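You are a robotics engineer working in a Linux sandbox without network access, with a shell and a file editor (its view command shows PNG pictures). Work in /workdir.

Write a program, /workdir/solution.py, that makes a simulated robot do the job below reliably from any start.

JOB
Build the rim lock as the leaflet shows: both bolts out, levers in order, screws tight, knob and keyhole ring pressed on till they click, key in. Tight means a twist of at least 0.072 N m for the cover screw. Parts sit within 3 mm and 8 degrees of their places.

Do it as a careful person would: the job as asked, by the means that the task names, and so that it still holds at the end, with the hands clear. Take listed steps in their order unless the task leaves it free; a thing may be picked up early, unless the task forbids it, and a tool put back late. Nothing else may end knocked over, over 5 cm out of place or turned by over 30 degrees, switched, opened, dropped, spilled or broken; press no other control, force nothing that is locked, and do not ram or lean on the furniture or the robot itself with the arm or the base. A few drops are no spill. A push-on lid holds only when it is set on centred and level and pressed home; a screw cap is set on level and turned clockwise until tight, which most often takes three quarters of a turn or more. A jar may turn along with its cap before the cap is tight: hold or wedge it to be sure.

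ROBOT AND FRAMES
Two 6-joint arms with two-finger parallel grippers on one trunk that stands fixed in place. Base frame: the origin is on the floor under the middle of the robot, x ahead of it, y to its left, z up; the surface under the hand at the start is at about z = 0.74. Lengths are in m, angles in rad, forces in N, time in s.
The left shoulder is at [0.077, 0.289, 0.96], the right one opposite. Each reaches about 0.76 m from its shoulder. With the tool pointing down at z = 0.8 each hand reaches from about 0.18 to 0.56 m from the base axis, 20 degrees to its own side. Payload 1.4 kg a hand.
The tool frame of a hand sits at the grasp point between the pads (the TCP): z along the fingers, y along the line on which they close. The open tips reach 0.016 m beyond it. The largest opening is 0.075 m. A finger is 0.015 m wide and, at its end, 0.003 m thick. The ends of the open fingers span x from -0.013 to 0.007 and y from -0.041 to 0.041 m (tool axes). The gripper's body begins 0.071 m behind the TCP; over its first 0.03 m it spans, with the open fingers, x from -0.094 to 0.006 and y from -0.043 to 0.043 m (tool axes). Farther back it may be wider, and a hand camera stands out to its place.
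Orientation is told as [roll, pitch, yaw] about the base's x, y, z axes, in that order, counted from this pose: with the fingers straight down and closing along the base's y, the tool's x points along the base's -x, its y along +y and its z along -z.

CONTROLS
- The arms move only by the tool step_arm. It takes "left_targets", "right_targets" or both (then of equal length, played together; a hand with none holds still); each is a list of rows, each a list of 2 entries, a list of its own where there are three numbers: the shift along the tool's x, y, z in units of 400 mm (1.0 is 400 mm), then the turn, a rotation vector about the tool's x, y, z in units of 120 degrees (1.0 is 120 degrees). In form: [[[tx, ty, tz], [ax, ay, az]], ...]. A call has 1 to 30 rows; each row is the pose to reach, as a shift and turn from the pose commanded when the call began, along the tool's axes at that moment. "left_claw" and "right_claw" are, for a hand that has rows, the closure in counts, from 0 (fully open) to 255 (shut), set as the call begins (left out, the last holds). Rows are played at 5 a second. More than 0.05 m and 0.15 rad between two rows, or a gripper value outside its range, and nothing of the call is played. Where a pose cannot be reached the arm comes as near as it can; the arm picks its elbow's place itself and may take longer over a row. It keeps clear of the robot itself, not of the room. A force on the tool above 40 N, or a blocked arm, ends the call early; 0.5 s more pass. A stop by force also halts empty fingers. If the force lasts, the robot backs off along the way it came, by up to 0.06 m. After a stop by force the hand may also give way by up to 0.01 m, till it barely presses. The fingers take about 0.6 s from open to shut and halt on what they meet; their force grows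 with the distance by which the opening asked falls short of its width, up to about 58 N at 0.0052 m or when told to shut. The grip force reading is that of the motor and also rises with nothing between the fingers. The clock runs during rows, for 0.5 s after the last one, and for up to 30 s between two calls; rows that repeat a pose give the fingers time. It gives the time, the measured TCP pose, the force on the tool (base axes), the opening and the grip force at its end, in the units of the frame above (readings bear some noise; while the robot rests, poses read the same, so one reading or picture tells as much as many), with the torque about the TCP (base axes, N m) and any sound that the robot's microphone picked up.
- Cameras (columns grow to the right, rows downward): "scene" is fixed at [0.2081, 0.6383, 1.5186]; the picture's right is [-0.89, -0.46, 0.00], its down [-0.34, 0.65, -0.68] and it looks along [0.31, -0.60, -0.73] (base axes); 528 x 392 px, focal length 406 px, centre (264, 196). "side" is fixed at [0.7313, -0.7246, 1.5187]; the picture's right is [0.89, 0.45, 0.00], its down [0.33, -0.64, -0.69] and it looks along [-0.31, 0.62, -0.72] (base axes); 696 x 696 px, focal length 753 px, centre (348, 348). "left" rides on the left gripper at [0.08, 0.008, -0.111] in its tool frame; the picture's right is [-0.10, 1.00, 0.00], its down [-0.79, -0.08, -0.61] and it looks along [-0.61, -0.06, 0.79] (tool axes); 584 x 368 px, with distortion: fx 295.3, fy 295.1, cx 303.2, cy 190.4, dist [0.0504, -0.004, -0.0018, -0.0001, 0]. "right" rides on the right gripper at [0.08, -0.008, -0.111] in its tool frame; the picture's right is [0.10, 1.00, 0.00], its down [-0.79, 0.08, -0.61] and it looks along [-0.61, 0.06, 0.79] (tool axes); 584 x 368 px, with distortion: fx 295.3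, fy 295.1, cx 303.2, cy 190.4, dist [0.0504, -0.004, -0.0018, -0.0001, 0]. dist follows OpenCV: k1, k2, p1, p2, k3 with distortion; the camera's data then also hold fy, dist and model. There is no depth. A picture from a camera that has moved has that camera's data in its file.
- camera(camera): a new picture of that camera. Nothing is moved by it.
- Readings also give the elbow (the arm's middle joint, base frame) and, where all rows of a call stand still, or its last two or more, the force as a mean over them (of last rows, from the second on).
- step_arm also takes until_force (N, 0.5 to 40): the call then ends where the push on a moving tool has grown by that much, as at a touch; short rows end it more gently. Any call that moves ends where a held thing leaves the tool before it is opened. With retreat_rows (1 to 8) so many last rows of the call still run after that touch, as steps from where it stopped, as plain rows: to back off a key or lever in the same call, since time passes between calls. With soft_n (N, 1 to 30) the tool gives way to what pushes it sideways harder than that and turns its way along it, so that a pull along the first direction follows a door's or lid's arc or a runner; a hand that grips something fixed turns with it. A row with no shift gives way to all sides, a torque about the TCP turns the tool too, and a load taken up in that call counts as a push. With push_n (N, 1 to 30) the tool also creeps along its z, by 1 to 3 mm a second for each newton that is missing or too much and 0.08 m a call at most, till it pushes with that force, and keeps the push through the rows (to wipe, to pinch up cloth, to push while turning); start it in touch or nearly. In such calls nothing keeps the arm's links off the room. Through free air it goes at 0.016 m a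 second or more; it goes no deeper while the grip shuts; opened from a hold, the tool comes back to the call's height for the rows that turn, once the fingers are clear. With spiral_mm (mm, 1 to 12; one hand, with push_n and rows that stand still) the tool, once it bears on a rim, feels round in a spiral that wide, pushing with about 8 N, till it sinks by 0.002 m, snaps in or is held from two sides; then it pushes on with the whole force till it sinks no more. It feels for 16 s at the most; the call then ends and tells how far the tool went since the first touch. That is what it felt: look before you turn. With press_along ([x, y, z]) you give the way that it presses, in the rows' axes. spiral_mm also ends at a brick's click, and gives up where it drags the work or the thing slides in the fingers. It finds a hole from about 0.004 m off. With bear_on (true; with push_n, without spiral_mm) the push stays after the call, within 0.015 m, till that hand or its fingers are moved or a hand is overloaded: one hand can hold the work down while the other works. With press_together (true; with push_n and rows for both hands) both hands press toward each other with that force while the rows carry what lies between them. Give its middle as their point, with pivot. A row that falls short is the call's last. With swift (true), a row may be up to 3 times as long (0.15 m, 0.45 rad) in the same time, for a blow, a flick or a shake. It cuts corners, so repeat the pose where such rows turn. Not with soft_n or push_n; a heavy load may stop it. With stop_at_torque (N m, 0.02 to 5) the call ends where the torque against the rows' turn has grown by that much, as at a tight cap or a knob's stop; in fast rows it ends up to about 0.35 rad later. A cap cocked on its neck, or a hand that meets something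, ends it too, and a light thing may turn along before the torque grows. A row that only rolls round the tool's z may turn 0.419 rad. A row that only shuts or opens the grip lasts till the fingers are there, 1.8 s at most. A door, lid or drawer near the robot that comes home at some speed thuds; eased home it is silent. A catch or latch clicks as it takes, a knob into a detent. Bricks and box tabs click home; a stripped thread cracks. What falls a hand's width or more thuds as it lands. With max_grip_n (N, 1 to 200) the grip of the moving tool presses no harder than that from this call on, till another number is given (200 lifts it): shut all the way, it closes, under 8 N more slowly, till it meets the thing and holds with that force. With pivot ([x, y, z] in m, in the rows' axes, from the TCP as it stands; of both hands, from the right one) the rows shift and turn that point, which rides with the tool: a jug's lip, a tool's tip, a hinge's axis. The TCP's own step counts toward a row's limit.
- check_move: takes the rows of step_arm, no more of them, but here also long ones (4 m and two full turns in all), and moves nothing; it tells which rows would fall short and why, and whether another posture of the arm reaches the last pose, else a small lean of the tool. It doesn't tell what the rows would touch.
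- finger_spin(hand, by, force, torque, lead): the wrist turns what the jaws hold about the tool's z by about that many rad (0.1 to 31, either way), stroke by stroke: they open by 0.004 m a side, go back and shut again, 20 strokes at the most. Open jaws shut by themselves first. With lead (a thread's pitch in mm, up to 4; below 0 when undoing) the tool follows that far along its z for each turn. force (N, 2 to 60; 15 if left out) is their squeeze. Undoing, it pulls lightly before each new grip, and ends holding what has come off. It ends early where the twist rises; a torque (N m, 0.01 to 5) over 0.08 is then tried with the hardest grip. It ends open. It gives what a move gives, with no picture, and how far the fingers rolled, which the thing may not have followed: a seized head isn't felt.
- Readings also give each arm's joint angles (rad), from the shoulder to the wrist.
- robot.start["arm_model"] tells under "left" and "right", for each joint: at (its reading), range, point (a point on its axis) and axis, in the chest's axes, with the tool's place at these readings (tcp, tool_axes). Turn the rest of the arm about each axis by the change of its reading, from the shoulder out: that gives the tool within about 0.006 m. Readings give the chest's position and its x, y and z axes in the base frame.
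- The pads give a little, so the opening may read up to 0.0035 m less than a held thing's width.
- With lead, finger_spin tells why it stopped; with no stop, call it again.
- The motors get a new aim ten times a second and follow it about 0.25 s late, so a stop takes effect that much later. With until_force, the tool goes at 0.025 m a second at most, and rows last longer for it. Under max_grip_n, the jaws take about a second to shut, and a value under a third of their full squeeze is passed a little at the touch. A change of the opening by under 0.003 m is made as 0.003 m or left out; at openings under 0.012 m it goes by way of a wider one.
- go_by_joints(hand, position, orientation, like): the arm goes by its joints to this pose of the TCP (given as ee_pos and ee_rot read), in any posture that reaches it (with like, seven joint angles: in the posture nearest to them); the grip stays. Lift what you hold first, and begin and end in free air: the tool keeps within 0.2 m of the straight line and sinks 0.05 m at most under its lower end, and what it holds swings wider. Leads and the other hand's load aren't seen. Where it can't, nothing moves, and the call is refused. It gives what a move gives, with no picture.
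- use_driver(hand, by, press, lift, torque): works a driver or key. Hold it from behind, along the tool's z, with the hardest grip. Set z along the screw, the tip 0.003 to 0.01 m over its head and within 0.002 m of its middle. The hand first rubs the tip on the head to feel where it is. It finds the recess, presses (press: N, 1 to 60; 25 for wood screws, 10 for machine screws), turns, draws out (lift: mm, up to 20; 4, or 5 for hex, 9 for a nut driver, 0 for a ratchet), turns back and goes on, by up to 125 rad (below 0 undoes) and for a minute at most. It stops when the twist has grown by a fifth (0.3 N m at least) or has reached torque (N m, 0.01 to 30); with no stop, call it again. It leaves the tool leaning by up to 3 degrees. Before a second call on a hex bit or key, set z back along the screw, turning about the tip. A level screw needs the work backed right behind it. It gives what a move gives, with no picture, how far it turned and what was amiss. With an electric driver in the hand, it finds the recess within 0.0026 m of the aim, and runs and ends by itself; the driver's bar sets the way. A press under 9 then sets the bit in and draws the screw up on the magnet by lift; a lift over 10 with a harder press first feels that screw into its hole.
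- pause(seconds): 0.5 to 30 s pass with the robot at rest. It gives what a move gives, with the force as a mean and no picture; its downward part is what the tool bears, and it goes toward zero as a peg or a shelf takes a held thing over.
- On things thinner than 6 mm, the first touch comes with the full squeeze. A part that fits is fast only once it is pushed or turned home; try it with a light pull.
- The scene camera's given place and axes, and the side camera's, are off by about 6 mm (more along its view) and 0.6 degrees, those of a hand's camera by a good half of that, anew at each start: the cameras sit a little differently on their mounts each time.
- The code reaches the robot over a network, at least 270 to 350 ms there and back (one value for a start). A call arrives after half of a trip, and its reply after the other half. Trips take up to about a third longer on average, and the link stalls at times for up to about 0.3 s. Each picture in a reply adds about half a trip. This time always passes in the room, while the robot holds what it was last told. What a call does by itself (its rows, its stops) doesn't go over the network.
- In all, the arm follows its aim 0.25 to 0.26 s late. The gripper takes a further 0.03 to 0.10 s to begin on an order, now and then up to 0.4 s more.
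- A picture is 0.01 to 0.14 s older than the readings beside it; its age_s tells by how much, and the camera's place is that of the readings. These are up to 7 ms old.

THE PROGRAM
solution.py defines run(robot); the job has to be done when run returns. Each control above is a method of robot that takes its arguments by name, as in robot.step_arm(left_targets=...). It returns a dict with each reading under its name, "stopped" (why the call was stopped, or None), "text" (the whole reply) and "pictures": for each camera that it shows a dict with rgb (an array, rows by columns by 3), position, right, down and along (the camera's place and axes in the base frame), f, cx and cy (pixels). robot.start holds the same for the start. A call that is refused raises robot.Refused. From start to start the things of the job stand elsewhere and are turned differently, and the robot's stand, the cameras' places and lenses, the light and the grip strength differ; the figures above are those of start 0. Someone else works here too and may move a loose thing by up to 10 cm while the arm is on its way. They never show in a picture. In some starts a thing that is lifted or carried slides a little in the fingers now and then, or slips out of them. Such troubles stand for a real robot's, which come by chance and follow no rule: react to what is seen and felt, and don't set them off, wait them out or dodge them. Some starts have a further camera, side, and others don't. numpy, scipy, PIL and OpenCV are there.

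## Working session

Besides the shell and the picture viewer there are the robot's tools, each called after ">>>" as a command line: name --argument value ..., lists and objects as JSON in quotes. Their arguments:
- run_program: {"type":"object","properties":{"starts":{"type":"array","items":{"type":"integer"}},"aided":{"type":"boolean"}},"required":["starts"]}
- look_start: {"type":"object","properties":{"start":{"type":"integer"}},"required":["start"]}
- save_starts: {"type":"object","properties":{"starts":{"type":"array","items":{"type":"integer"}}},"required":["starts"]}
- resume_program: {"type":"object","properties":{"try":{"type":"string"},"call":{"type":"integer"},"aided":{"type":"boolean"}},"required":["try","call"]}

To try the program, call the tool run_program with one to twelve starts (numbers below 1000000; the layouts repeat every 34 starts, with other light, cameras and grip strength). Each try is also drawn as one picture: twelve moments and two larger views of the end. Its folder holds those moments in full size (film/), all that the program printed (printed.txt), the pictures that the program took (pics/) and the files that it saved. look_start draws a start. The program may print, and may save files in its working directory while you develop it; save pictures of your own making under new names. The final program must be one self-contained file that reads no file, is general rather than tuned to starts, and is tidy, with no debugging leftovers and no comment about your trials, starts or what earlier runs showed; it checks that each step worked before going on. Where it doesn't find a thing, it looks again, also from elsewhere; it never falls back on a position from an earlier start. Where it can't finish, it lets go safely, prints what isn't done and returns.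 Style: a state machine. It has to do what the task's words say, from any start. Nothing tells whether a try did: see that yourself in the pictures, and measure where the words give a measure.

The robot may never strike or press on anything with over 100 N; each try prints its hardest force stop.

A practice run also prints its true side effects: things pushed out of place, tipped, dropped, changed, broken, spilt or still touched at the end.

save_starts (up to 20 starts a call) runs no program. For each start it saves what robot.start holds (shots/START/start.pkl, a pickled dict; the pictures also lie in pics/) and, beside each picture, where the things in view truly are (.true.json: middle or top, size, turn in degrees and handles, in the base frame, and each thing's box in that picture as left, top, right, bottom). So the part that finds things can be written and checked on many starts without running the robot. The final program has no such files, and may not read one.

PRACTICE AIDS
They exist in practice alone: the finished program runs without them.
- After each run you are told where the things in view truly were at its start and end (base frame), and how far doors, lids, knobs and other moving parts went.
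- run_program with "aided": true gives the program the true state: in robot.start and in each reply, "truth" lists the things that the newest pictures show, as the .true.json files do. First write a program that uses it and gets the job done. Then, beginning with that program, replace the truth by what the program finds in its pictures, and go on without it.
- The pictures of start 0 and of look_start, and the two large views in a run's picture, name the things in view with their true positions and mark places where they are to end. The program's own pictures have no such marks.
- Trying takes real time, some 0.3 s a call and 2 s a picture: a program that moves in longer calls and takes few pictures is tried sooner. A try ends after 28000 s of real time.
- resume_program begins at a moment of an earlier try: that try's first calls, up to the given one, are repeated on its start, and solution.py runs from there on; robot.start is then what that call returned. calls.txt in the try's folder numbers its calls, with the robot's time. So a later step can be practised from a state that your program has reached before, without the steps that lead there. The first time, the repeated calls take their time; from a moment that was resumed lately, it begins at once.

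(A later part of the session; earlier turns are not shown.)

```bash
cd /workdir && cat src/k_hold.py src/k_hunt.py src/k_screw.py
```

```text
# ---------------------------------------------------------------- a part in a hand

def track(match, guess, frame, doubt, *searches):
    """Score and pose of a thing that most likely lies at the guess, but may have moved within some ranges."""
    spreads = (1.5, 1, 0.7, 0.7)
    near = match.refine(guess, frame, doubt, spreads)
    best = match.score(near), near
    bar = 1.15 * best[0] + 0.03
    for ranges in searches:
        far = match.refine(match.search(guess, frame, *ranges), frame, 3 * doubt, spreads)
        if (score := match.score(far)) > bar:
            best, bar = (score, far), score
    return best


class Hold:
    """A part between the fingers of one hand."""
    SPOTS = np.dstack(np.meshgrid(steps(4, 0.25), steps(4, 0.25)))
    SWINGS, BEARING, TURNING = (2.0, 3.5, 5.0, 5.0), 0.4, 1.15

    def __init__(self, bench, arm, part, grip, where):
        """Shuts the fingers on a part that is at `where`."""
        self.bench, self.arm, self.part, self.grip = bench, arm, part, grip
        off = inv(arm.tool) @ where @ grip.tool
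        self.in_hand = self.seat = pose(off[:3, 3] * (1, 0, 1), rot(rotvec(off[:3, :3]) * Y)) @ inv(grip.tool)
        arm.clicked = part.fast = False
        self.centre_search((0, 0))
        if grip.width < 13:
            arm.set_opening(0, 3)
        arm.set_opening(0)

    def bear(self):
        self.arm.load, self.arm.weight = apply(self.in_hand, self.part.shape.some(200)), self.part.weight

    @property
    def where(self):
        return self.arm.tool @ self.in_hand

    @property
    def firm(self):
        return max(0.85 * self.grip.width - 3, 0.6) < self.arm.opening < self.grip.width + 2

    def tool_for(self, where):
        return where @ inv(self.in_hand)

    def inspect(self, view):
        """Measures how the part sits in the fingers, starting from where it was last seen to come to rest."""
        tool, where = self.arm.tool, self.arm.tool @ self.seat
        up = (where[:3, :3] @ self.part.home[2, :3]) if self.grip.final else Z
        frame = pose(apply(tool, Z * 10), np.c_[unit(np.cross(tool[:3, 1], up)), tool[:3, 1],
                                                unit(np.cross(np.cross(tool[:3, 1], up), tool[:3, 1]))])
        large = self.part.shape.radius > 20
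        slips = [(steps(6, 1), steps(1, 1), steps(6, 2), [0], steps(12, 2), steps(2, 2)),
                 (steps(2, 1), steps(1, 1), steps(2, 2), [0], steps(6, 2), steps(20, 1))] if large else []
        score, where = track(self.bench.match([view], self.part, where), where, frame,
                             sigmas((0.7, 0.4, 0.6), (0.7, 1.5, 1.5)), *slips)
        self.in_hand = inv(tool) @ where
        shift, angle = self.part.apart(self.seat, self.in_hand)
        if large and (shift > 1.5 or angle > 2.5):
            self.seat = self.in_hand
        self.part.where = None
        self.bear()
        return score

    # ---- feeling it into its place

    def offset(self, home):
        return apply(self.where, self.part.tip) - apply(home, self.part.tip)

    def centre_search(self, spot):
        """Sets how likely the way in is to lie at each of the spots."""
        self.belief = 1 / (1 + ((self.SPOTS - spot) ** 2).sum(-1) / 4) ** 2

    def stir(self, home, spot, heights, swings, forces):
        """Circles about a spot at some heights, twisting a little and bearing down, and tells where the part ends up."""
        part, arm, phases = self.part, self.arm, self.TURNING * np.arange(len(heights))
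        tip = apply(home, part.tip)
        twist = min(0.8 / np.linalg.norm((apply(home, part.shape.skin) - tip)[:, :2], axis=1).max(), 0.09) / 4
        tools = [self.tool_for(nudged(home, np.r_[spot + swing * np.array([np.cos(phase), np.sin(phase)]),
                                                  height, 0, 0, twist * swing * np.sin(0.7 * phase)], tip))
                 for height, swing, phase in zip(heights, swings, phases)]
        arm.rock(arm.aims_for([arm.tool, *tools], np.r_[0, forces], apply(self.in_hand, part.tip)))
        return self.offset(home)

    def tap(self, home, spot, rim, swing):
        """Comes down on a rim, and slides over it in a widening spiral with a light load."""
        rows = np.arange(28)
        return self.stir(home, spot, rim + np.interp(rows, (0, 2, 20, 27), (3, -1, -1, -2.5)),
                         np.interp(rows, (1, 18, 21, 27), (0, swing, swing, 0)),
                         np.interp(rows, (0, 2, 20, 27), (0, self.BEARING, self.BEARING, 1)))

    def push(self, home, start):
        rows = np.arange(10)
        return self.stir(home, start[:2], np.interp(rows, (-1, 4), (start[2], max(start[2] - 6, self.part.drop))),
                         np.interp(rows, (-1, 3, 9), (0, 1.5, 0)), np.interp(rows, (2, 8), (0, 1)))

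    def feel_in(self, home):
        """Works the part down as far as it goes, trying again beside where it is held up, and tells whether it is in."""
        part, height = self.part, self.part.entry
        for swing in self.SWINGS:
            spot = self.SPOTS.reshape(-1, 2)[ndimage.gaussian_filter(self.belief, 2).argmax()]
            at = self.tap(home, spot, height, swing)
            if height - at[2] > 4:
                self.centre_search(at[:2])
            while height - at[2] > 1.5 and at[2] > part.drop + 0.5:
                height, at = at[2], self.push(home, at)
            if (height := at[2]) < part.enough:
                return True
            self.belief *= 1 - 0.6 * np.exp(-((self.SPOTS - spot) ** 2).sum(-1) / swing) * (swing > 2)
        return False

    def line_up(self, home):
        """Shifts a bolt, which is free to slide in its place, till it stands out as far as it should."""
        for _ in range(5):
            if abs(short := 0.4 - self.offset(home) @ home[:3, 0]) < 0.7:
                break
            goal = shifted(self.arm.tool, short * home[:3, 0] - Z)
            self.arm.ease(*glide(shifted(goal, 5 * Z), goal, 2.0, True), force=0.5)

    def let_go(self, way):
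        """Opens the fingers as far as there is room, and takes them away."""
        arm = self.arm
        self.part.where, self.part.fast = self.where, arm.clicked
        arm.play([arm.reading] * 2)
        openings = np.minimum(self.grip.width + np.arange(RELEASE, 12, 1.5), WIDEST)
        room = gaps(hand_at(arm.tool[None], openings), self.bench.others(self.part)).min(1)
        arm.set_opening(openings[np.argmax(np.minimum(room, (openings - self.grip.width) / 2))])
        arm.unload()
        arm.move(shifted(arm.tool, way), 8.0)


# ---------------------------------------------------------------- looking for a part that has gone astray

def novelty(view, before):
    """From 0 to 1, how much each pixel differs from an earlier picture from the same place, shadows aside."""
    now = view.tints(0.9)
    then = sample(before.tints(0.9), before.project(view.ground(TABLE + 20)))
    then += np.median((now - then)[::4, ::4], axis=(0, 1))
    low, high = (spread(then, np.ones((3, 3), np.uint8)) for spread in (cv2.erode, cv2.dilate))
    change = np.maximum(np.maximum(now - high, (low - now) * np.float32([0.25, 1, 1])), 0)
    return ramp(np.linalg.norm(change / (0.2, 0.06, 0.06), axis=2), 0.4, 1.1)


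def jostled(poses, centre, spread, rng):
    """The poses, each shifted and turned at random about a point of the thing."""
    twists = rng.normal(size=(len(poses), 6)) * spread * (rng.random((len(poses), 6)) < 0.6)
    result = poses.copy()
    result[:, :3, :3] = rot(twists[:, 3:]) @ poses[:, :3, :3]
    result[:, :3, 3] += twists[:, :3] + (poses - result)[:, :3, :3] @ centre
    return result


class Hunt:
    """Looks for a part that may lie anywhere and anyhow, by its colour and by what has changed on the bench."""
    POINTS = 300

    def __init__(self, bench, part, leniency=1.0):
        self.bench, self.part, self.leniency = bench, part, leniency
        self.views, self.revisited, self.tried = [], {}, []

    # ---- pictures

    def add(self, view, before=None):
        """Works out, from -1 to 1, how much each pixel of a picture speaks for the part."""
        bench, part = self.bench, self.part
        view.materials = materials(view)
        table, free, own = (view.materials[name] / np.float32(255) for name in ("table", "free", part.colour))
        table *= 1 - own * (part.colour == "green")
        unlike = [thing for thing in bench.things if part.colour in ("red", "green", "blue") or (
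            thing is not bench.case and part.colour in ("brass", "yellow") and thing.colour in ("dark", "steel"))]
        known = silhouette(view, bench.others(part), 2) | (bench.clutter.gap(view.ground(TABLE + 3)) < 3)
        pro, con = np.where(known, own * ~silhouette(view, bench.others(part, *unlike), 2), 1 - table), table
        if before:
            stale = [(thing.shape, then) for thing, then in before.scene.items()
                     if then is not None and (thing is part or not np.array_equal(then, thing.where))]
            stale += [(thing.shape, thing.where) for thing, then in before.scene.items()
                      if thing.where is not None and thing is not part and not np.array_equal(then, thing.where)]
            fresh, changed = ~silhouette(view, stale, 3), novelty(view, before)
            pro = np.where(fresh, changed * (1 - table), pro)
            con = np.maximum(con, fresh * (1 - 0.7 * own))
        view.signs = (free * (pro - (1 - pro) * con)).astype(np.float32)
        view.materials["sought"] = (127.5 + 127.5 * view.signs).astype(np.uint8)
        self.views.append(view)
        return view

    def revisit(self, before):
        if before not in self.revisited:
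            view = self.bench.look_from(before.arm, before.arm.true_pose(before.reading))
            self.revisited[before] = self.add(self.bench.register(view) if before in self.bench.lock_views else view, before)
        return self.revisited[before]

    # ---- poses

    def agreement(self, views, where):
        """From -1 to 1, how much the pixels that a pose covers speak for the part."""
        points, others = apply(where, (self.part.mark or self.part.shape).some(self.POINTS)), self.bench.others(self.part)
        signs = np.concatenate([sample(view.signs, view.project(points))[view.sees(points + Z, others)] for view in views])
        return signs.sum() / (len(signs) + 10)

    def room(self, points):
        return np.minimum(gaps(points, self.bench.others(self.part)), points[..., 2] - TABLE)

    def likelihood(self, views, poses):
        """How well each pose covers the signs of the part, and rests on something without sinking into it."""
        shape = self.part.shape
        points = apply_each(poses, shape.some(self.POINTS))
        cell, covered = 1.3 * np.sqrt(shape.area / self.POINTS), 0.0
        for view in views:
            uv = view.project(points)
            size = cell * view.focal[0] / np.linalg.norm(points[0, 0] - view.eye)
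            cells = (uv // size).astype(int) % 32 @ (32, 1) + 1024 * np.arange(len(poses))[:, None]
            covered += (sample(view.signs, uv) / np.bincount(cells.ravel())[cells]).sum(1)
        room = self.room(points[:, :100] + Z)
        return covered * cell ** 2 / (shape.area / 4 * len(views)) - 2 * (room < 0).mean(1) - 0.03 * room.min(1).clip(2)

    def rough_poses(self, views, spot):
        """A few unlike poses near a spot that suit the signs, by random search."""
        part, shape, rng = self.part, self.part.shape, np.random.default_rng(0)
        square = np.tile(Rotation.create_group("O").as_matrix(), (100, 1, 1))
        turns = np.concatenate([Rotation.random(1200, random_state=0).as_matrix(),
                                spun(2, rng.uniform(0, 2 * np.pi, len(square)))[:, :3, :3] @ square])
        poses = np.array([lying(shape, r, TABLE) for r in turns])
        poses[:, :2, 3] += spot[:2] + rng.normal(size=(len(poses), 2)) * (4 + shape.radius / 5)
        poses[:, 2, 3] += rng.uniform(-0.3, 1, len(poses)).clip(0) * min(self.bench.roof(spot[None])[0] - TABLE, 45)
        scores = np.concatenate([self.likelihood(views, some) for some in np.array_split(poses, 4)])
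        for count, scale in zip(np.geomspace(120, 24, 22).astype(int), np.geomspace(1, 0.1, 22)):
            best = np.argsort(-scores)[:count]
            tries = jostled(np.repeat(poses[best], 9, 0), shape.centre, scale * sigmas(6 + shape.radius / 6, 25), rng)
            tries[::9] = poses[best]
            results = self.likelihood(views, tries).reshape(count, 9)
            poses, scores = tries[results.argmax(1) + 9 * np.arange(count)], results.max(1)
        unlike = []
        for where in poses[np.argsort(-scores)]:
            if all(np.dot(part.apart(where, other), (3, 1)) > 14 for other in unlike):
                unlike.append(where)
        middle = pose(shape.centre)
        flips = [unlike[0] @ middle @ pose(r=turn(axis, 180)) @ inv(middle) for axis in (X, Y, Z)]
        return unlike[:6] + flips

    def settled(self, views, where):
        """Slides a pose along the line of sight till it rests on something, since pictures tell distances poorly."""
        points, slides = apply(where, self.part.shape.skin), steps(10, 0.5)
        sight = unit(sum(unit(view.eye - points.mean(0)) for view in views))
        room = self.room(points + slides[:, None, None] * sight).min(1)
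        return shifted(where, sight * slides[np.argmin(np.abs(room - 0.3).clip(0.6) + np.abs(slides) / 4)])

    def polished(self, views, where):
        """Score and mean pose of the fits to each picture by itself, since each camera may be a little off."""
        centre = self.part.shape.centre
        matches = [self.bench.match([view], self.part, where) for view in views]
        fits = [match.refine(where, pose(apply(where, centre)), sigmas((1.5, 1.5, 0.5), 1.5)) for match in matches]
        twist = np.mean([twist_between(where, fit, centre) for fit in fits], axis=0)
        return np.mean([match.score(fit) for match, fit in zip(matches, fits)]), nudged(where, twist, apply(where, centre))

    def fit(self, views, guess):
        match, frame = self.bench.match(views, self.part, guess), pose(apply(guess, self.part.shape.centre), guess[:3, :3])
        swing = steps(1, 1) * min(8.0, 200 / self.part.shape.radius)
        found = match.search(guess, frame, *[steps(3, 1.5)] * 3, swing, swing, swing)
        found = match.refine(match.refine(found, frame, sigmas(2, 4)), frame, sigmas(2, 4), (1, 0.7, 0.7))
        resting, floating = self.polished(views, self.settled(views, found)), self.polished(views, found)
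        return resting if resting[0] > 0.85 * floating[0] else floating

    def convincing(self, score, agreement):
        return score > self.leniency * self.part.least_score and agreement > self.leniency * 0.3 - 0.2

    def examine(self, spot):
        """Takes a close look at a spot, and tells whether the part is there."""
        bench, part = self.bench, self.part
        self.tried.append(spot)
        close = [self.add(bench.register(view) if bench.over_lock(spot, 70) else view) for view in bench.look_twice(spot)]
        if not close:
            return False
        if bench.over_lock(spot, 40):
            close += map(self.revisit, bench.lock_views)
        views = list(dict.fromkeys(close + best_views(list(self.revisited.values()), part.shape, pose(spot), [], 2)))
        home, guesses = bench.case.where @ part.home, self.rough_poses(views, spot)
        guesses += [home] if bench.over_lock(spot, 0) else [part.nearest_rest(guess) for guess in guesses[:1] + guesses[-3:]]
        fits = [self.fit(close, guess) for guess in guesses]
        merits = ([score + 0.06 * (part.rests_at(where, 3) or part.apart(where, home)[0] < 3) for score, where in fits]
                  + 0.2 * self.likelihood(views, np.array([where for _, where in fits])))
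        score, where = fits[merits.argmax()]
        if not self.convincing(score, self.agreement(views, where)):
            return False
        part.lay(where, 2.5)
        return True

    # ---- searches

    def suspects(self, last):
        """The spots at which the pictures show signs of the part, the likeliest first."""
        shape, chart = self.part.shape, Chart(self.revisited.values(), TABLE + 12, [], "sought")
        size = (3 + shape.radius / 2.5) / Chart.CELL
        shares = cv2.GaussianBlur(chart.looks[0].clip(0), (0, 0), size) * 2 * np.pi * (size * Chart.CELL) ** 2 / (shape.area / 6)
        peaks = (shares == ndimage.maximum_filter(shares, int(3 * size))) & (shares > 0.15)
        ranks = np.abs(np.log(shares[peaks])) + np.linalg.norm((chart.cells[peaks] - last)[:, :2], axis=1) / 150
        return [spot for spot in chart.cells[peaks][np.argsort(ranks)]
                if all(np.linalg.norm(spot - other) > 15 for other in self.tried)]

    def search(self, befores, last):
        for before in befores:
            self.revisit(before)
        return any(self.examine(spot) for spot in self.suspects(last)[:3])

    def find(self, last):
        """Looks near where the part was last, then all over the bench, and then once more from other places."""
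        bench, self.part.where = self.bench, None
        near = best_views(bench.bench_views, COVER, flat(*last[:2], TABLE), [], 2)
        first = bench.lock_views + near[:1] if bench.over_lock(last, 90) else near
        if self.search(first, last) or self.search(bench.lock_views + bench.bench_views, last):
            return True
        return bench.identify(self.part, bench.look_round())

    def at_home(self):
        """Looks at the lock from two sides, and tells whether the part is in its place."""
        bench, part = self.bench, self.part
        views, home = [self.revisit(before) for before in bench.lock_views], bench.case.where @ part.home
        score, part.where = track(bench.match(views, part, home), home, pose(apply(home, part.shape.centre)),
                                  sigmas((1, 1, 1), (1.5, 1.5, 2)), (steps(6, 1), steps(6, 1), steps(3, 3), [0], [0], steps(9, 3)))
        return self.convincing(score, self.agreement(views, part.where)) and part.is_in(home)


# ---------------------------------------------------------------- turning a screw with the fingers

class Spinner:
    """One hand, upright over a screw that stands in its hole."""
    YAWS = np.arange(360, -360, -7.5)
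    PITCH, TIGHT = 0.7, 0.1
    OPEN, SHUT = 19.0, 6.5

    def __init__(self, bench, screw):
        self.bench, self.screw = bench, screw
        self.home = bench.case.where @ screw.home
        self.arm = bench.use(max(bench.arms, key=lambda arm: len(self.sweep(arm))))
        self.yaws = self.sweep(self.arm)
        if len(self.yaws) < 8:
            raise Setback(f"no hand can turn the {screw.name}")

    def tools(self, yaws):
        """Poses with the fingertips round the head, just above the cover."""
        return np.array([pose(apply(self.home, Z * 31), turn(Z, yaw) @ HAND_DOWN) for yaw in yaws])

    def sweep(self, arm):
        """The longest clockwise run of yaws that an arm can go through."""
        tools = self.tools(self.YAWS)
        runs, count = ndimage.label(np.minimum(arm.leeway(tools), arm.leeway(moved(tools, 18 * Z))) > 3)
        return max((self.YAWS[runs == k + 1] for k in range(count)), key=len, default=[])

    def measure(self):
        """Looks at the screw, and tells how far it stands above its seat."""
        self.arm.set_opening(self.OPEN)
        self.arm.travel(shifted(self.tools(self.yaws)[0], 14 * Z))
        view = self.arm.look()
        self.home = self.bench.sight_lock(view) @ self.screw.home
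        guess = shifted(self.home, Z * (self.screw.where - self.home)[2, 3])
        score, self.screw.where = track(Match([view], SCREW, self.bench.others(self.screw)), guess, self.home,
                                        sigmas((0.4, 0.4, 2), (3, 3, 0.1)), ([0], [0], steps(8, 1), [0], [0], [0]))
        if score < 0.22:
            raise Setback(f"the {self.screw.name} is not in its hole")
        return (self.screw.where - self.home)[2, 3]

    def run_down(self, depth):
        """Turns the screw in, stroke by stroke, by about that depth or till it grows stiff."""
        arm, tools = self.arm, self.tools(self.yaws)
        aims = arm.aims_for(tools)
        arm.land(tools[0], Z, 10)
        start = arm.aim
        for _ in range(int(depth / self.PITCH * len(self.YAWS) / 2 / len(aims)) + 1):
            start = shifted(start, 0.7 * twist_between(arm.tool, tools[0], TIPS)[:3])
            arm.set_opening(self.SHUT)
            gripped = arm.opening > self.SHUT + 0.3
            stiff = gripped and not arm.try_play(aims, stop_at_torque=self.TIGHT + 0.04)
            arm.set_opening(self.OPEN)
            if stiff or not gripped:
                break
            arm.play([shifted(aim, 4 * Z) for aim in (*aims[::-3], start, start)], swift=True)
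            arm.play([shifted(start, 2 * Z), start])
        arm.move(shifted(arm.tool, 14 * Z))

    def tighten(self):
        """Turns on with the wrist's own feel for the twist, and tells whether that rose to the full torque at once."""
        arm = self.arm
        arm.land(self.tools(self.yaws)[0], Z, 10)
        arm.take(arm.robot.finger_spin(hand=arm.side, by=2.0, force=20, torque=self.TIGHT, lead=self.PITCH))
        rolled = re.search(r"fingers rolled: (-?[\d.]+)", arm.reply["text"])
        tight = "rose to the torque" in arm.reply["text"] and bool(rolled) and abs(float(rolled[1])) < 0.8
        arm.lose_aim()
        arm.move(shifted(arm.tool, 16 * Z))
        return tight
```

```bash
cd /workdir && cat src/d_view.py src/d_wfit.py src/e_find.py
```

```text
# ---------------------------------------------------------------- pictures and edge fitting

def sample(image, uv):
    """Bilinear samples of an image at an array of pixel positions."""
    count = uv[..., 0].size
    grid = np.zeros((count // 1024 + 1, 1024, 2), np.float32)
    grid.reshape(-1, 2)[:count] = uv.reshape(-1, 2)
    values = cv2.remap(image, grid, None, cv2.INTER_LINEAR, borderMode=cv2.BORDER_REPLICATE)
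    return values.reshape(-1, *image.shape[2:])[:count].reshape(uv.shape[:-1] + image.shape[2:])


def colour_balance(rgb):
    """Gains that undo a camera's colour cast, judged by the greenest part of a picture, which is the table."""
    pixels = cv2.blur(rgb, (5, 5)).reshape(-1, 3) + 8.0
    green = pixels[:, 1] / pixels[:, 0]
    table = np.median(pixels[green > np.percentile(green, 75)], axis=0)
    return np.float32(TABLE_COLOUR * table[1] / table)


class View:
    """One picture of a hand camera, with the camera's pose and the hand's own shapes in its frame."""
    COLOURS = np.array([[0.3, 0.55, 0.15], [0.6, -0.6, 0.0], [0.4, 0.4, -0.8]], np.float32)

    def __init__(self, picture, camera=None):
        self.picture, self.rgb = picture, picture["rgb"]
        self.focal = np.array([picture["f"], picture["fy"]])
        self.middle = np.array([picture["cx"], picture["cy"]]) - 0.5
        self.distortion = np.array(picture["dist"])
        self.camera, self.balance = camera, 1.0
        self.hand = []
        self.materials = None
        self.scene = {}

    @property
    def eye(self):
        return self.camera[:3, 3]

    def project(self, points):
        """Pixel positions; points out of sight land far outside the picture."""
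        local = (points - self.eye) @ self.camera[:3, :3]
        xy = local[..., :2] / np.maximum(local[..., 2:], 1e-3)
        xy = np.clip(xy, -2, 2)
        x, y = xy[..., 0], xy[..., 1]
        k1, k2, p1, p2 = self.distortion[:4]
        r = x * x + y * y
        skew = np.stack([2 * p1 * x * y + p2 * (r + 2 * x * x), p1 * (r + 2 * y * y) + 2 * p2 * x * y], -1)
        return (xy * (1 + k1 * r + k2 * r * r)[..., None] + skew) * self.focal + self.middle

    def ground(self, height):
        """The point of a level plane that each pixel shows."""
        uv = np.dstack(np.meshgrid(*map(np.arange, self.rgb.shape[1::-1])))
        xy = cv2.undistortPoints(((uv - self.middle) / self.focal).reshape(-1, 1, 2), np.eye(3), self.distortion)
        rays = np.dstack([xy.reshape(uv.shape), np.ones(uv.shape[:2])]) @ self.camera[:3, :3].T
        return self.eye + rays * (height - self.eye[2]) / np.minimum(rays[..., 2:], -0.05)

    def keep(self, things):
        """Makes it a picture to compare later ones with, by noting where the things now are."""
        self.scene = {thing: thing.where for thing in things}
        return self

    def shows(self, uv, margin=3):
        return ((uv > margin) & (uv < np.array(self.rgb.shape[1::-1]) - 1 - margin)).all(-1)

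    def tints(self, blur):
        """Log of brightness, of green over red and of blue over green at each pixel."""
        rgb = (cv2.GaussianBlur(np.float32(self.rgb), (0, 0), blur) + 8) * self.balance
        r, g, b = np.moveaxis(np.log(np.minimum(rgb, 255 * np.min(self.balance))), -1, 0)
        return np.dstack([(r + g + b) / 3, g - r, b - g])

    def slopes(self, cue, coarse):
        """Gradients as a tensor per pixel, scaled so that the picture's grain is about 1.

        The cue "shade" takes brightness and colour, "tint" only the table's green, which
        passes over the highlights on steel.
        """
        if coarse:
            tensor = self.slopes(cue, False)
            return cv2.GaussianBlur(tensor / (1 + (tensor[..., :1] + tensor[..., 2:]) / 30), (0, 0), 1.0)
        if cue == "shade":
            image = cv2.GaussianBlur(self.rgb.astype(np.float32), (0, 0), 0.7) @ self.COLOURS.T
            least = 0.004 * cv2.GaussianBlur(image[..., 0], (0, 0), 4)[..., None] + 0.1
        else:
            image, least = self.tints(0.9)[..., 1:] * np.float32([1, 0]), 0.002
        gx, gy = (cv2.Scharr(image, cv2.CV_32F, *d) / 32 for d in ((1, 0), (0, 1)))
        scale = np.hypot(1.5 * np.median(np.abs(gx[:150:2, ::2]), axis=(0, 1)), least).astype(np.float32) * 1.7
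        gx, gy = gx / scale, gy / scale
        return np.dstack([np.einsum("ijk,ijk->ij", a, b) for a, b in ((gx, gx), (gx, gy), (gy, gy))])

    def contrast(self, uv, normals, cue, coarse=False):
        """Strength of the edge that runs across each normal, less that of one along it."""
        xx, xy, yy = np.moveaxis(sample(self.slopes(cue, coarse), uv), -1, 0)
        u, v = np.moveaxis(normals.astype(np.float32), -1, 0)
        across = np.maximum(xx * (u * u) + xy * (2 * u * v) + yy * (v * v), 0)
        return np.maximum(np.sqrt(across) - np.sqrt(np.maximum(xx + yy - across, 0)), 0)

    def hand_shapes(self):
        return [(shape, self.camera @ where) for shape, where in self.hand]

    def sees(self, points, things=()):
        """Tells which points lie in the picture, hidden neither by the hand nor by the things."""
        seen = self.shows(self.project(points))
        for shape, where in [*self.hand_shapes(), *things]:
            back = inv(where)
            seen[seen] = ~shape.hides(apply(back, points[seen]), apply(back, self.eye))
        return seen

    def visible_edges(self, shape, where, others=(), most=10000):
        """Points and tangents, in the shape's frame, of its edges that this picture shows."""
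        rows = shape.edges(apply(inv(where), self.eye))
        rows = rows[::len(rows) // most + 1]
        probes = apply(where, rows[:, :3] + 0.5 * rows[:, 6:])
        rows = rows[self.sees(probes, [(shape, where), *others]) & (probes[:, 2] > TABLE - 3)]
        return rows[:, :3], rows[:, 3:6]

    def outline(self, points, tangents):
        """Pixel positions, unit normals and lengths in pixels of edge pieces."""
        uv = self.project(points)
        along = self.project(points + tangents) - uv
        return uv, unit(along[..., ::-1] * (1, -1)), np.linalg.norm(along, axis=-1)

    def edge_offsets(self, uv, normals, spread, cue):
        """How far along each normal the picture's nearest edge lies, and how far to trust it."""
        steps = np.arange(-np.ceil(2.5 * spread + 1), np.ceil(2.5 * spread + 1) + 0.1, 0.5)
        across = normals[:, None]
        line, along = uv[:, None] + across * steps[:, None], across[..., ::-1] * (1, -1)
        profile = sum(self.contrast(line + s * along, across, cue) for s in (-1, 0, 1)) / 3
        before, here, after = profile[:, :-4], profile[:, 2:-2], profile[:, 4:]
        peak = (here >= profile[:, 1:-3]) & (here > profile[:, 3:-1]) & (here > np.maximum(before, after))
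        offsets = steps[2:-2] + 0.5 * (after - before) / np.maximum(2 * here - before - after, 1e-6)
        votes = peak * np.sqrt(here) * here ** 2 / (here ** 2 + 6) * np.exp(-0.5 * (offsets / spread) ** 2)
        return (votes * np.where(peak, offsets, 0)).sum(1) / (votes.sum(1) + 1e-9), votes.sum(1) / (votes.sum(1) + 0.7)



def twist_about(frame, twist):
    """The motion, in the base frame, of a twist given in the axes of `frame`."""
    return frame @ pose(twist[:3], rot(twist[3:])) @ inv(frame)


def pixel_motion(view, points, frame):
    """How the points' pixels move with each of the six parts of a twist."""
    axes = frame[:3, :3].T
    moves = [*axes, *np.cross(axes[:, None], points - frame[:3, 3])]
    uv = view.project(points)
    return np.stack([(view.project(points + 1e-3 * move) - uv) * 1e3 for move in moves], -1)


class Match:
    """Lays a shape's edges over those in some pictures."""

    def __init__(self, views, shape, others=(), cue="shade"):
        self.views, self.shape, self.others, self.cue = views, shape, others, cue
        self.covariance = None

    def _edges(self, where, most):
        """For each picture, up to `most` of the visible edge pieces in the shape's own frame."""
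        for view in self.views:
            points, tangents = view.visible_edges(self.shape, where, self.others, most)
            if len(points) > 5:
                yield view, points, tangents

    def search(self, guess, frame, *ranges):
        """The best of the poses on a grid of twists (six ranges, in mm and degrees) about `frame`."""
        twists = np.array(list(itertools.product(*ranges))) * sigmas(1, 1)
        total = -1e-4 * np.linalg.norm(twists, axis=1)
        for view, points, tangents in self._edges(guess, 500):
            points, tangents = apply(guess, points), tangents @ guess[:3, :3].T
            uv, normals, lengths = view.outline(points, tangents)
            motion = pixel_motion(view, points, frame).reshape(-1, 6)
            for chunk in np.array_split(np.arange(len(twists)), len(twists) // 2000 + 1):
                moved = uv + (twists[chunk] @ motion.T).reshape(len(chunk), -1, 2)
                contrast = view.contrast(moved, normals, self.cue, coarse=True)
                total[chunk] += (contrast / (contrast + 2)) @ np.minimum(lengths, 1.5)
        return twist_about(frame, twists[total.argmax()]) @ guess

    def refine(self, guess, frame, doubt, spreads=(2.5, 1.5, 1, 0.7, 0.7)):
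        """Least-squares pose near the guess; `doubt` holds the guess's spread in the axes of `frame`."""
        twist, where = np.zeros(6), guess
        for step, spread in enumerate(spreads):
            if step in (0, len(spreads) - 2):
                edges = list(self._edges(where, 2500))
            normal, pull = np.diag(doubt ** -2.0), -twist / doubt ** 2
            for view, points, tangents in edges:
                points = apply(where, points)
                uv, normals, lengths = view.outline(points, tangents @ where[:3, :3].T)
                offsets, trust = view.edge_offsets(uv, normals, spread, self.cue)
                rows = np.einsum("nik,ni->nk", pixel_motion(view, points, frame), normals)
                weights = trust * np.minimum(lengths, 1.5) / (2 + spread ** 2)
                normal += (rows.T * weights) @ rows
                pull += rows.T @ (weights * offsets)
            twist += np.linalg.solve(normal, pull * (1.5 if step < len(spreads) - 1 else 1))
            where = twist_about(frame, twist) @ guess
        axes = np.kron(np.eye(2), frame[:3, :3])
        self.covariance = axes @ np.linalg.inv(normal) @ axes.T
        return where

    def ribbing(self, view, where):
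        """A factor for how plainly a picture shows the coils of a spring; 1 if it cannot tell."""
        if self.shape is not SPRING or np.linalg.norm(view.eye - where[:3, 3]) > 280:
            return 1.0
        points = apply(where, [(x, 0, z) for x in (-2, 0, 2) for z in steps(9, 0.5)])
        uv, normals, _ = view.outline(points, where[:3, 2])
        contrast = view.contrast(uv, normals[:, ::-1] * (1, -1), "shade")[view.sees(points, self.others)]
        return (np.sum(0.3 + 2.5 * contrast / (contrast + 3)) + 10) / (len(contrast) + 10)

    def score(self, where):
        """The share, from 0 to 1, of the shape's visible edges that the pictures bear out."""
        found, expected = 0.0, 15.0
        for view, points, tangents in self._edges(where, 1500):
            uv, normals, lengths = view.outline(apply(where, points), tangents @ where[:3, :3].T)
            found += view.edge_offsets(uv, normals, 0.7, self.cue)[1] @ np.minimum(lengths, 1.5) * self.ribbing(view, where)
            expected += np.minimum(lengths, 1.5).sum()
        return found / expected


# ---------------------------------------------------------------- finding things by their colours

def ramp(values, low, high):
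    return np.clip((values - low) / (high - low), 0, 1)


def sharpness(sights):
    """How large the table looks along some lines of sight; 1 from 250 mm straight above."""
    return np.abs(sights[..., 2]) * 250 / (sights ** 2).sum(-1)


def silhouette(view, things, grow):
    """Marks the pixels that some things may cover."""
    mask = np.zeros(view.rgb.shape[:2], np.uint8)
    for shape, where in things:
        for corners in shape.corners:
            points = apply(where, corners)
            points = points[(points - view.eye) @ view.camera[:3, 2] > 10]
            if len(points) > 2:
                cv2.fillConvexPoly(mask, cv2.convexHull(np.rint(view.project(points)).astype(np.int32)), 1)
    return cv2.dilate(mask, np.ones((2 * grow + 1,) * 2, np.uint8)) > 0


def clarity(view, cameras, spots):
    """From 0 to 1, how well each spot on the table would show if a picture were taken from each of some poses."""
    free = np.pad(~silhouette(view, view.hand_shapes(), 14)[14:-14, 14:-14], 14).astype(np.float32)
    return np.array([sample(free, view.project(apply(view.camera @ inv(camera), spots)))
                     * ramp(sharpness(spots - camera[:3, 3]), 0.28, 0.55).astype(np.float32) for camera in cameras])


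def materials(view):
    """How much each pixel looks like each material, from 0 to 255, judged against the table near it."""
    tints = view.tints(0.8)
    light, green, blue = np.moveaxis(tints, -1, 0)
    free = ~silhouette(view, view.hand_shapes(), 4)
    teal = free & (green > 0.1) & (green < 0.45) & (blue < 0.7 * green + 0.02) & (blue > -0.15)
    usual = np.median(tints[teal], axis=0) if teal.sum() > 500 else np.array([4.9, 0.2, 0.0])
    plain = free & (np.abs(green - usual[1]) < 0.09) & (np.abs(blue - usual[2]) < 0.06)
    bright = (light > usual[0] + 0.3) & (green > -0.03) & (blue > -0.15)
    broad = cv2.morphologyEx((bright | ~free).astype(np.uint8), cv2.MORPH_OPEN, np.ones((61, 61), np.uint8)) > 0
    sunlit = free & bright & (broad | (green > 0.06))
    weights = ((plain & (light > usual[0] - 0.25)) | sunlit).astype(np.float32)[..., None]
    sums = cv2.GaussianBlur(np.dstack([tints * weights, weights]), (0, 0), 14)
    light, green, blue = np.moveaxis(tints - (sums[..., :3] + 0.01 * usual) / (sums[..., 3:] + 0.01), -1, 0)
    warm = ramp(-green - blue, 0.22, 0.42) * ramp(-blue, 0.02, 0.1)
    dark = ramp(-light, -0.3, -0.1) * ramp(blue - green, 0.1, 0.2) * (1 - warm)
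    foreign = np.maximum(ramp(-green, 0.04, 0.11), ramp(np.abs(blue), 0.1, 0.2))
    glaring = ramp(light, 0.05, 0.25) * foreign
    shares = {"free": free, "table": 1 - foreign, "any": foreign, "warm": warm, "dark": dark, "steel": foreign * (1 - warm),
              "brass": np.maximum(warm, glaring), "white": glaring * ramp(blue, -0.22, -0.12),
              "yellow": ramp(-blue, 0.3, 0.5) * ramp(-green, 0.1, 0.2), "red": ramp(blue - green, 0.5, 0.8),
              "green": ramp(green - blue, 0.25, 0.5), "blue": ramp(blue, 0.2, 0.35)}
    return {name: (share * 255).astype(np.uint8) for name, share in shares.items()}


class Chart:
    """What some pictures show of a level plane, seen from above.

    For each material named, `looks` tells from -1 to 1 how much each cell looks like it; slightly below 0 where it was not seen.
    """
    CELL = 2.0
    LOW, HIGH = np.array([150.0, -660.0]), np.array([830.0, 600.0])

    def __init__(self, views, height, known, *names):
        eyes = np.array([view.eye[:2] for view in views])
        self.low = np.maximum(self.LOW, eyes.min(0) - 420)
        axes = [np.arange(a, b, self.CELL) for a, b in zip(self.low, np.minimum(self.HIGH, eyes.max(0) + 420))]
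        self.cells = np.dstack([*np.meshgrid(*axes, indexing="ij"), np.full([len(a) for a in axes], height)])
        votes, weights = -0.0002, 0.001
        for view in views:
            view.materials = view.materials or materials(view)
            uv = view.project(self.cells).astype(np.float32)
            clear = ((view.materials["free"] > 0) & ~silhouette(view, known, 2)).astype(np.float32)
            weight = cv2.remap(clear, uv, None, cv2.INTER_LINEAR) * sharpness(self.cells - view.eye).astype(np.float32) ** 4
            shares = np.array([cv2.remap(view.materials[name], uv, None, cv2.INTER_LINEAR) for name in names])
            votes, weights = votes + weight * (shares / np.float32(127.5) - 1), weights + weight
        self.looks = votes / weights


def table_top(looks):
    """Marks the cells of a chart that lie within the table's edges, given how much each looks like the table."""
    plain, patch = (looks > 0.3).astype(np.uint8), np.ones((11, 11), np.uint8)
    plain = cv2.morphologyEx(plain, cv2.MORPH_OPEN, patch, borderValue=0)
    return plain.any() and cv2.fillConvexPoly(plain, cv2.convexHull(cv2.findNonZero(plain)), 1) > 0


def stencils(shape, rest, yaws):
    """For each yaw, weights over the shape's footprint and over a band round it."""
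    stride = 2 if shape.radius > 50 else 1
    voxels = stride * np.argwhere(shape.voxels[::stride, ::stride, ::stride])
    points = apply(rest, shape.origin + (voxels + 0.5) * shape.VOXEL)[:, :2]
    half = int(np.linalg.norm(points, axis=1).max() / Chart.CELL) + 10
    fine = np.zeros((4 * (2 * half + 1),) * 2, np.uint8)
    fine[tuple((4 * (points / Chart.CELL + half + 0.5)).astype(int).T)] = 1
    fine = cv2.morphologyEx(fine, cv2.MORPH_CLOSE, np.ones((3, 3), np.uint8))
    away = ndimage.distance_transform_edt(1 - fine) * Chart.CELL / 4
    masks = np.dstack([fine, (away > 2 + shape.radius / 60) & (away < 7 + shape.radius / 20)]).astype(np.float32)
    masks = cv2.resize(masks, None, fx=0.25, fy=0.25, interpolation=cv2.INTER_AREA)
    for yaw in yaws:
        turned = cv2.warpAffine(masks, cv2.getRotationMatrix2D((half, half), yaw, 1), masks.shape[:2])
        yield np.moveaxis(turned / turned.sum((0, 1)), -1, 0)


def likely_places(part, rest, views, known, count):
    """The places at which the colours best suit the part, as (suitability, frame on the table)."""
    mark = part.mark or part.shape
    chart = Chart(views, TABLE + apply(rest, mark.centre)[2], known, part.colour, part.ground or part.colour)
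    inside, around = chart.looks[0], chart.looks[1] * (1 if part.ground else -1)
    yaws = [0.0] if part.is_round(rest) else np.arange(0, 360, np.clip(600 / mark.radius, 4, 20))
    best, headings = np.full_like(inside, -1), np.zeros_like(inside)
    for yaw, (inner, outer) in zip(yaws, stencils(mark, rest, yaws)):
        fit = (cv2.filter2D(inside, -1, inner, borderType=cv2.BORDER_CONSTANT)
               + cv2.filter2D(around, -1, outer, borderType=cv2.BORDER_CONSTANT)) / 2
        headings[fit > best], best = yaw, np.maximum(best, fit)
    if part.ground == "table":
        best *= table_top(around)
    peaks = np.argwhere((best == ndimage.maximum_filter(best, int(mark.radius / 5) + 5)) & (best > 0.22))
    peaks = sorted(map(tuple, peaks), key=lambda cell: -best[cell])[:count]
    return [(best[i, j], flat(*chart.cells[i, j, :2], TABLE, float(headings[i, j]))) for i, j in peaks]


def best_views(views, shape, where, known, count):
    """The pictures that show most of a shape, and show it largest."""
    points = apply(where, shape.some(40))
    worth = [view.sees(points, known).mean() ** 2 * view.eye[2] / np.linalg.norm(view.eye - points.mean(0)) ** 2
             for view in views]
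    return [views[k] for k in np.argsort(worth)[::-1][:count] if worth[k] > 0.3 * max(worth)]


def fit_lying(part, guess, views, known):
    """Score and pose of a part that lies about where its colours were seen."""
    shift, yaw = 4 + part.shape.radius / 30, 6 + 400 / part.shape.radius
    match = Match(views, part.shape, known, part.cue)
    frame = pose(apply(guess, part.shape.centre))
    stride = max(1.0, shift / 6)
    yaws = [0] if part.is_round(guess) else steps(yaw, min(5.0, 150 * stride / part.shape.radius))
    guess = match.search(guess, frame, steps(shift, stride), steps(shift, stride), [0], [0], [0], yaws)
    if part.rock:
        for scale in (1, 0.5):
            rock = steps(part.rock * scale, 4 * scale)
            guess = match.search(guess, frame, *[steps(6 * scale, 3 * scale)] * 2, rock, rock, rock, steps(2, 2) * scale)
    found = match.refine(guess, frame, part.looseness + sigmas((0, 0, 0.8), 0))
    return match.score(found), found


def search(part, rest, views, known):
    """Sightings of a part as (likelihood, pose), the best first."""
    sightings, middle = [], pose(apply(rest, (part.mark or part.shape).centre) * (1, 1, 0))
    for suitability, place in likely_places(part, rest, views, known, 6 if part.cue == "tint" else 3):
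        chosen = best_views(views, part.shape, place @ rest, known, 3)
        score, found = max((fit_lying(part, place @ middle @ flat(0, 0, 0, flip) @ inv(middle) @ rest, chosen, known)
                            for flip in ((0,) if part.is_round(rest) else (0, 180))), key=lambda fit: fit[0])
        if (gaps(apply(found, part.shape.some(100)), known) < 0.5).mean() < 0.15:
            sightings.append((score * suitability, found))
    return sorted(sightings, key=lambda s: -s[0])
```

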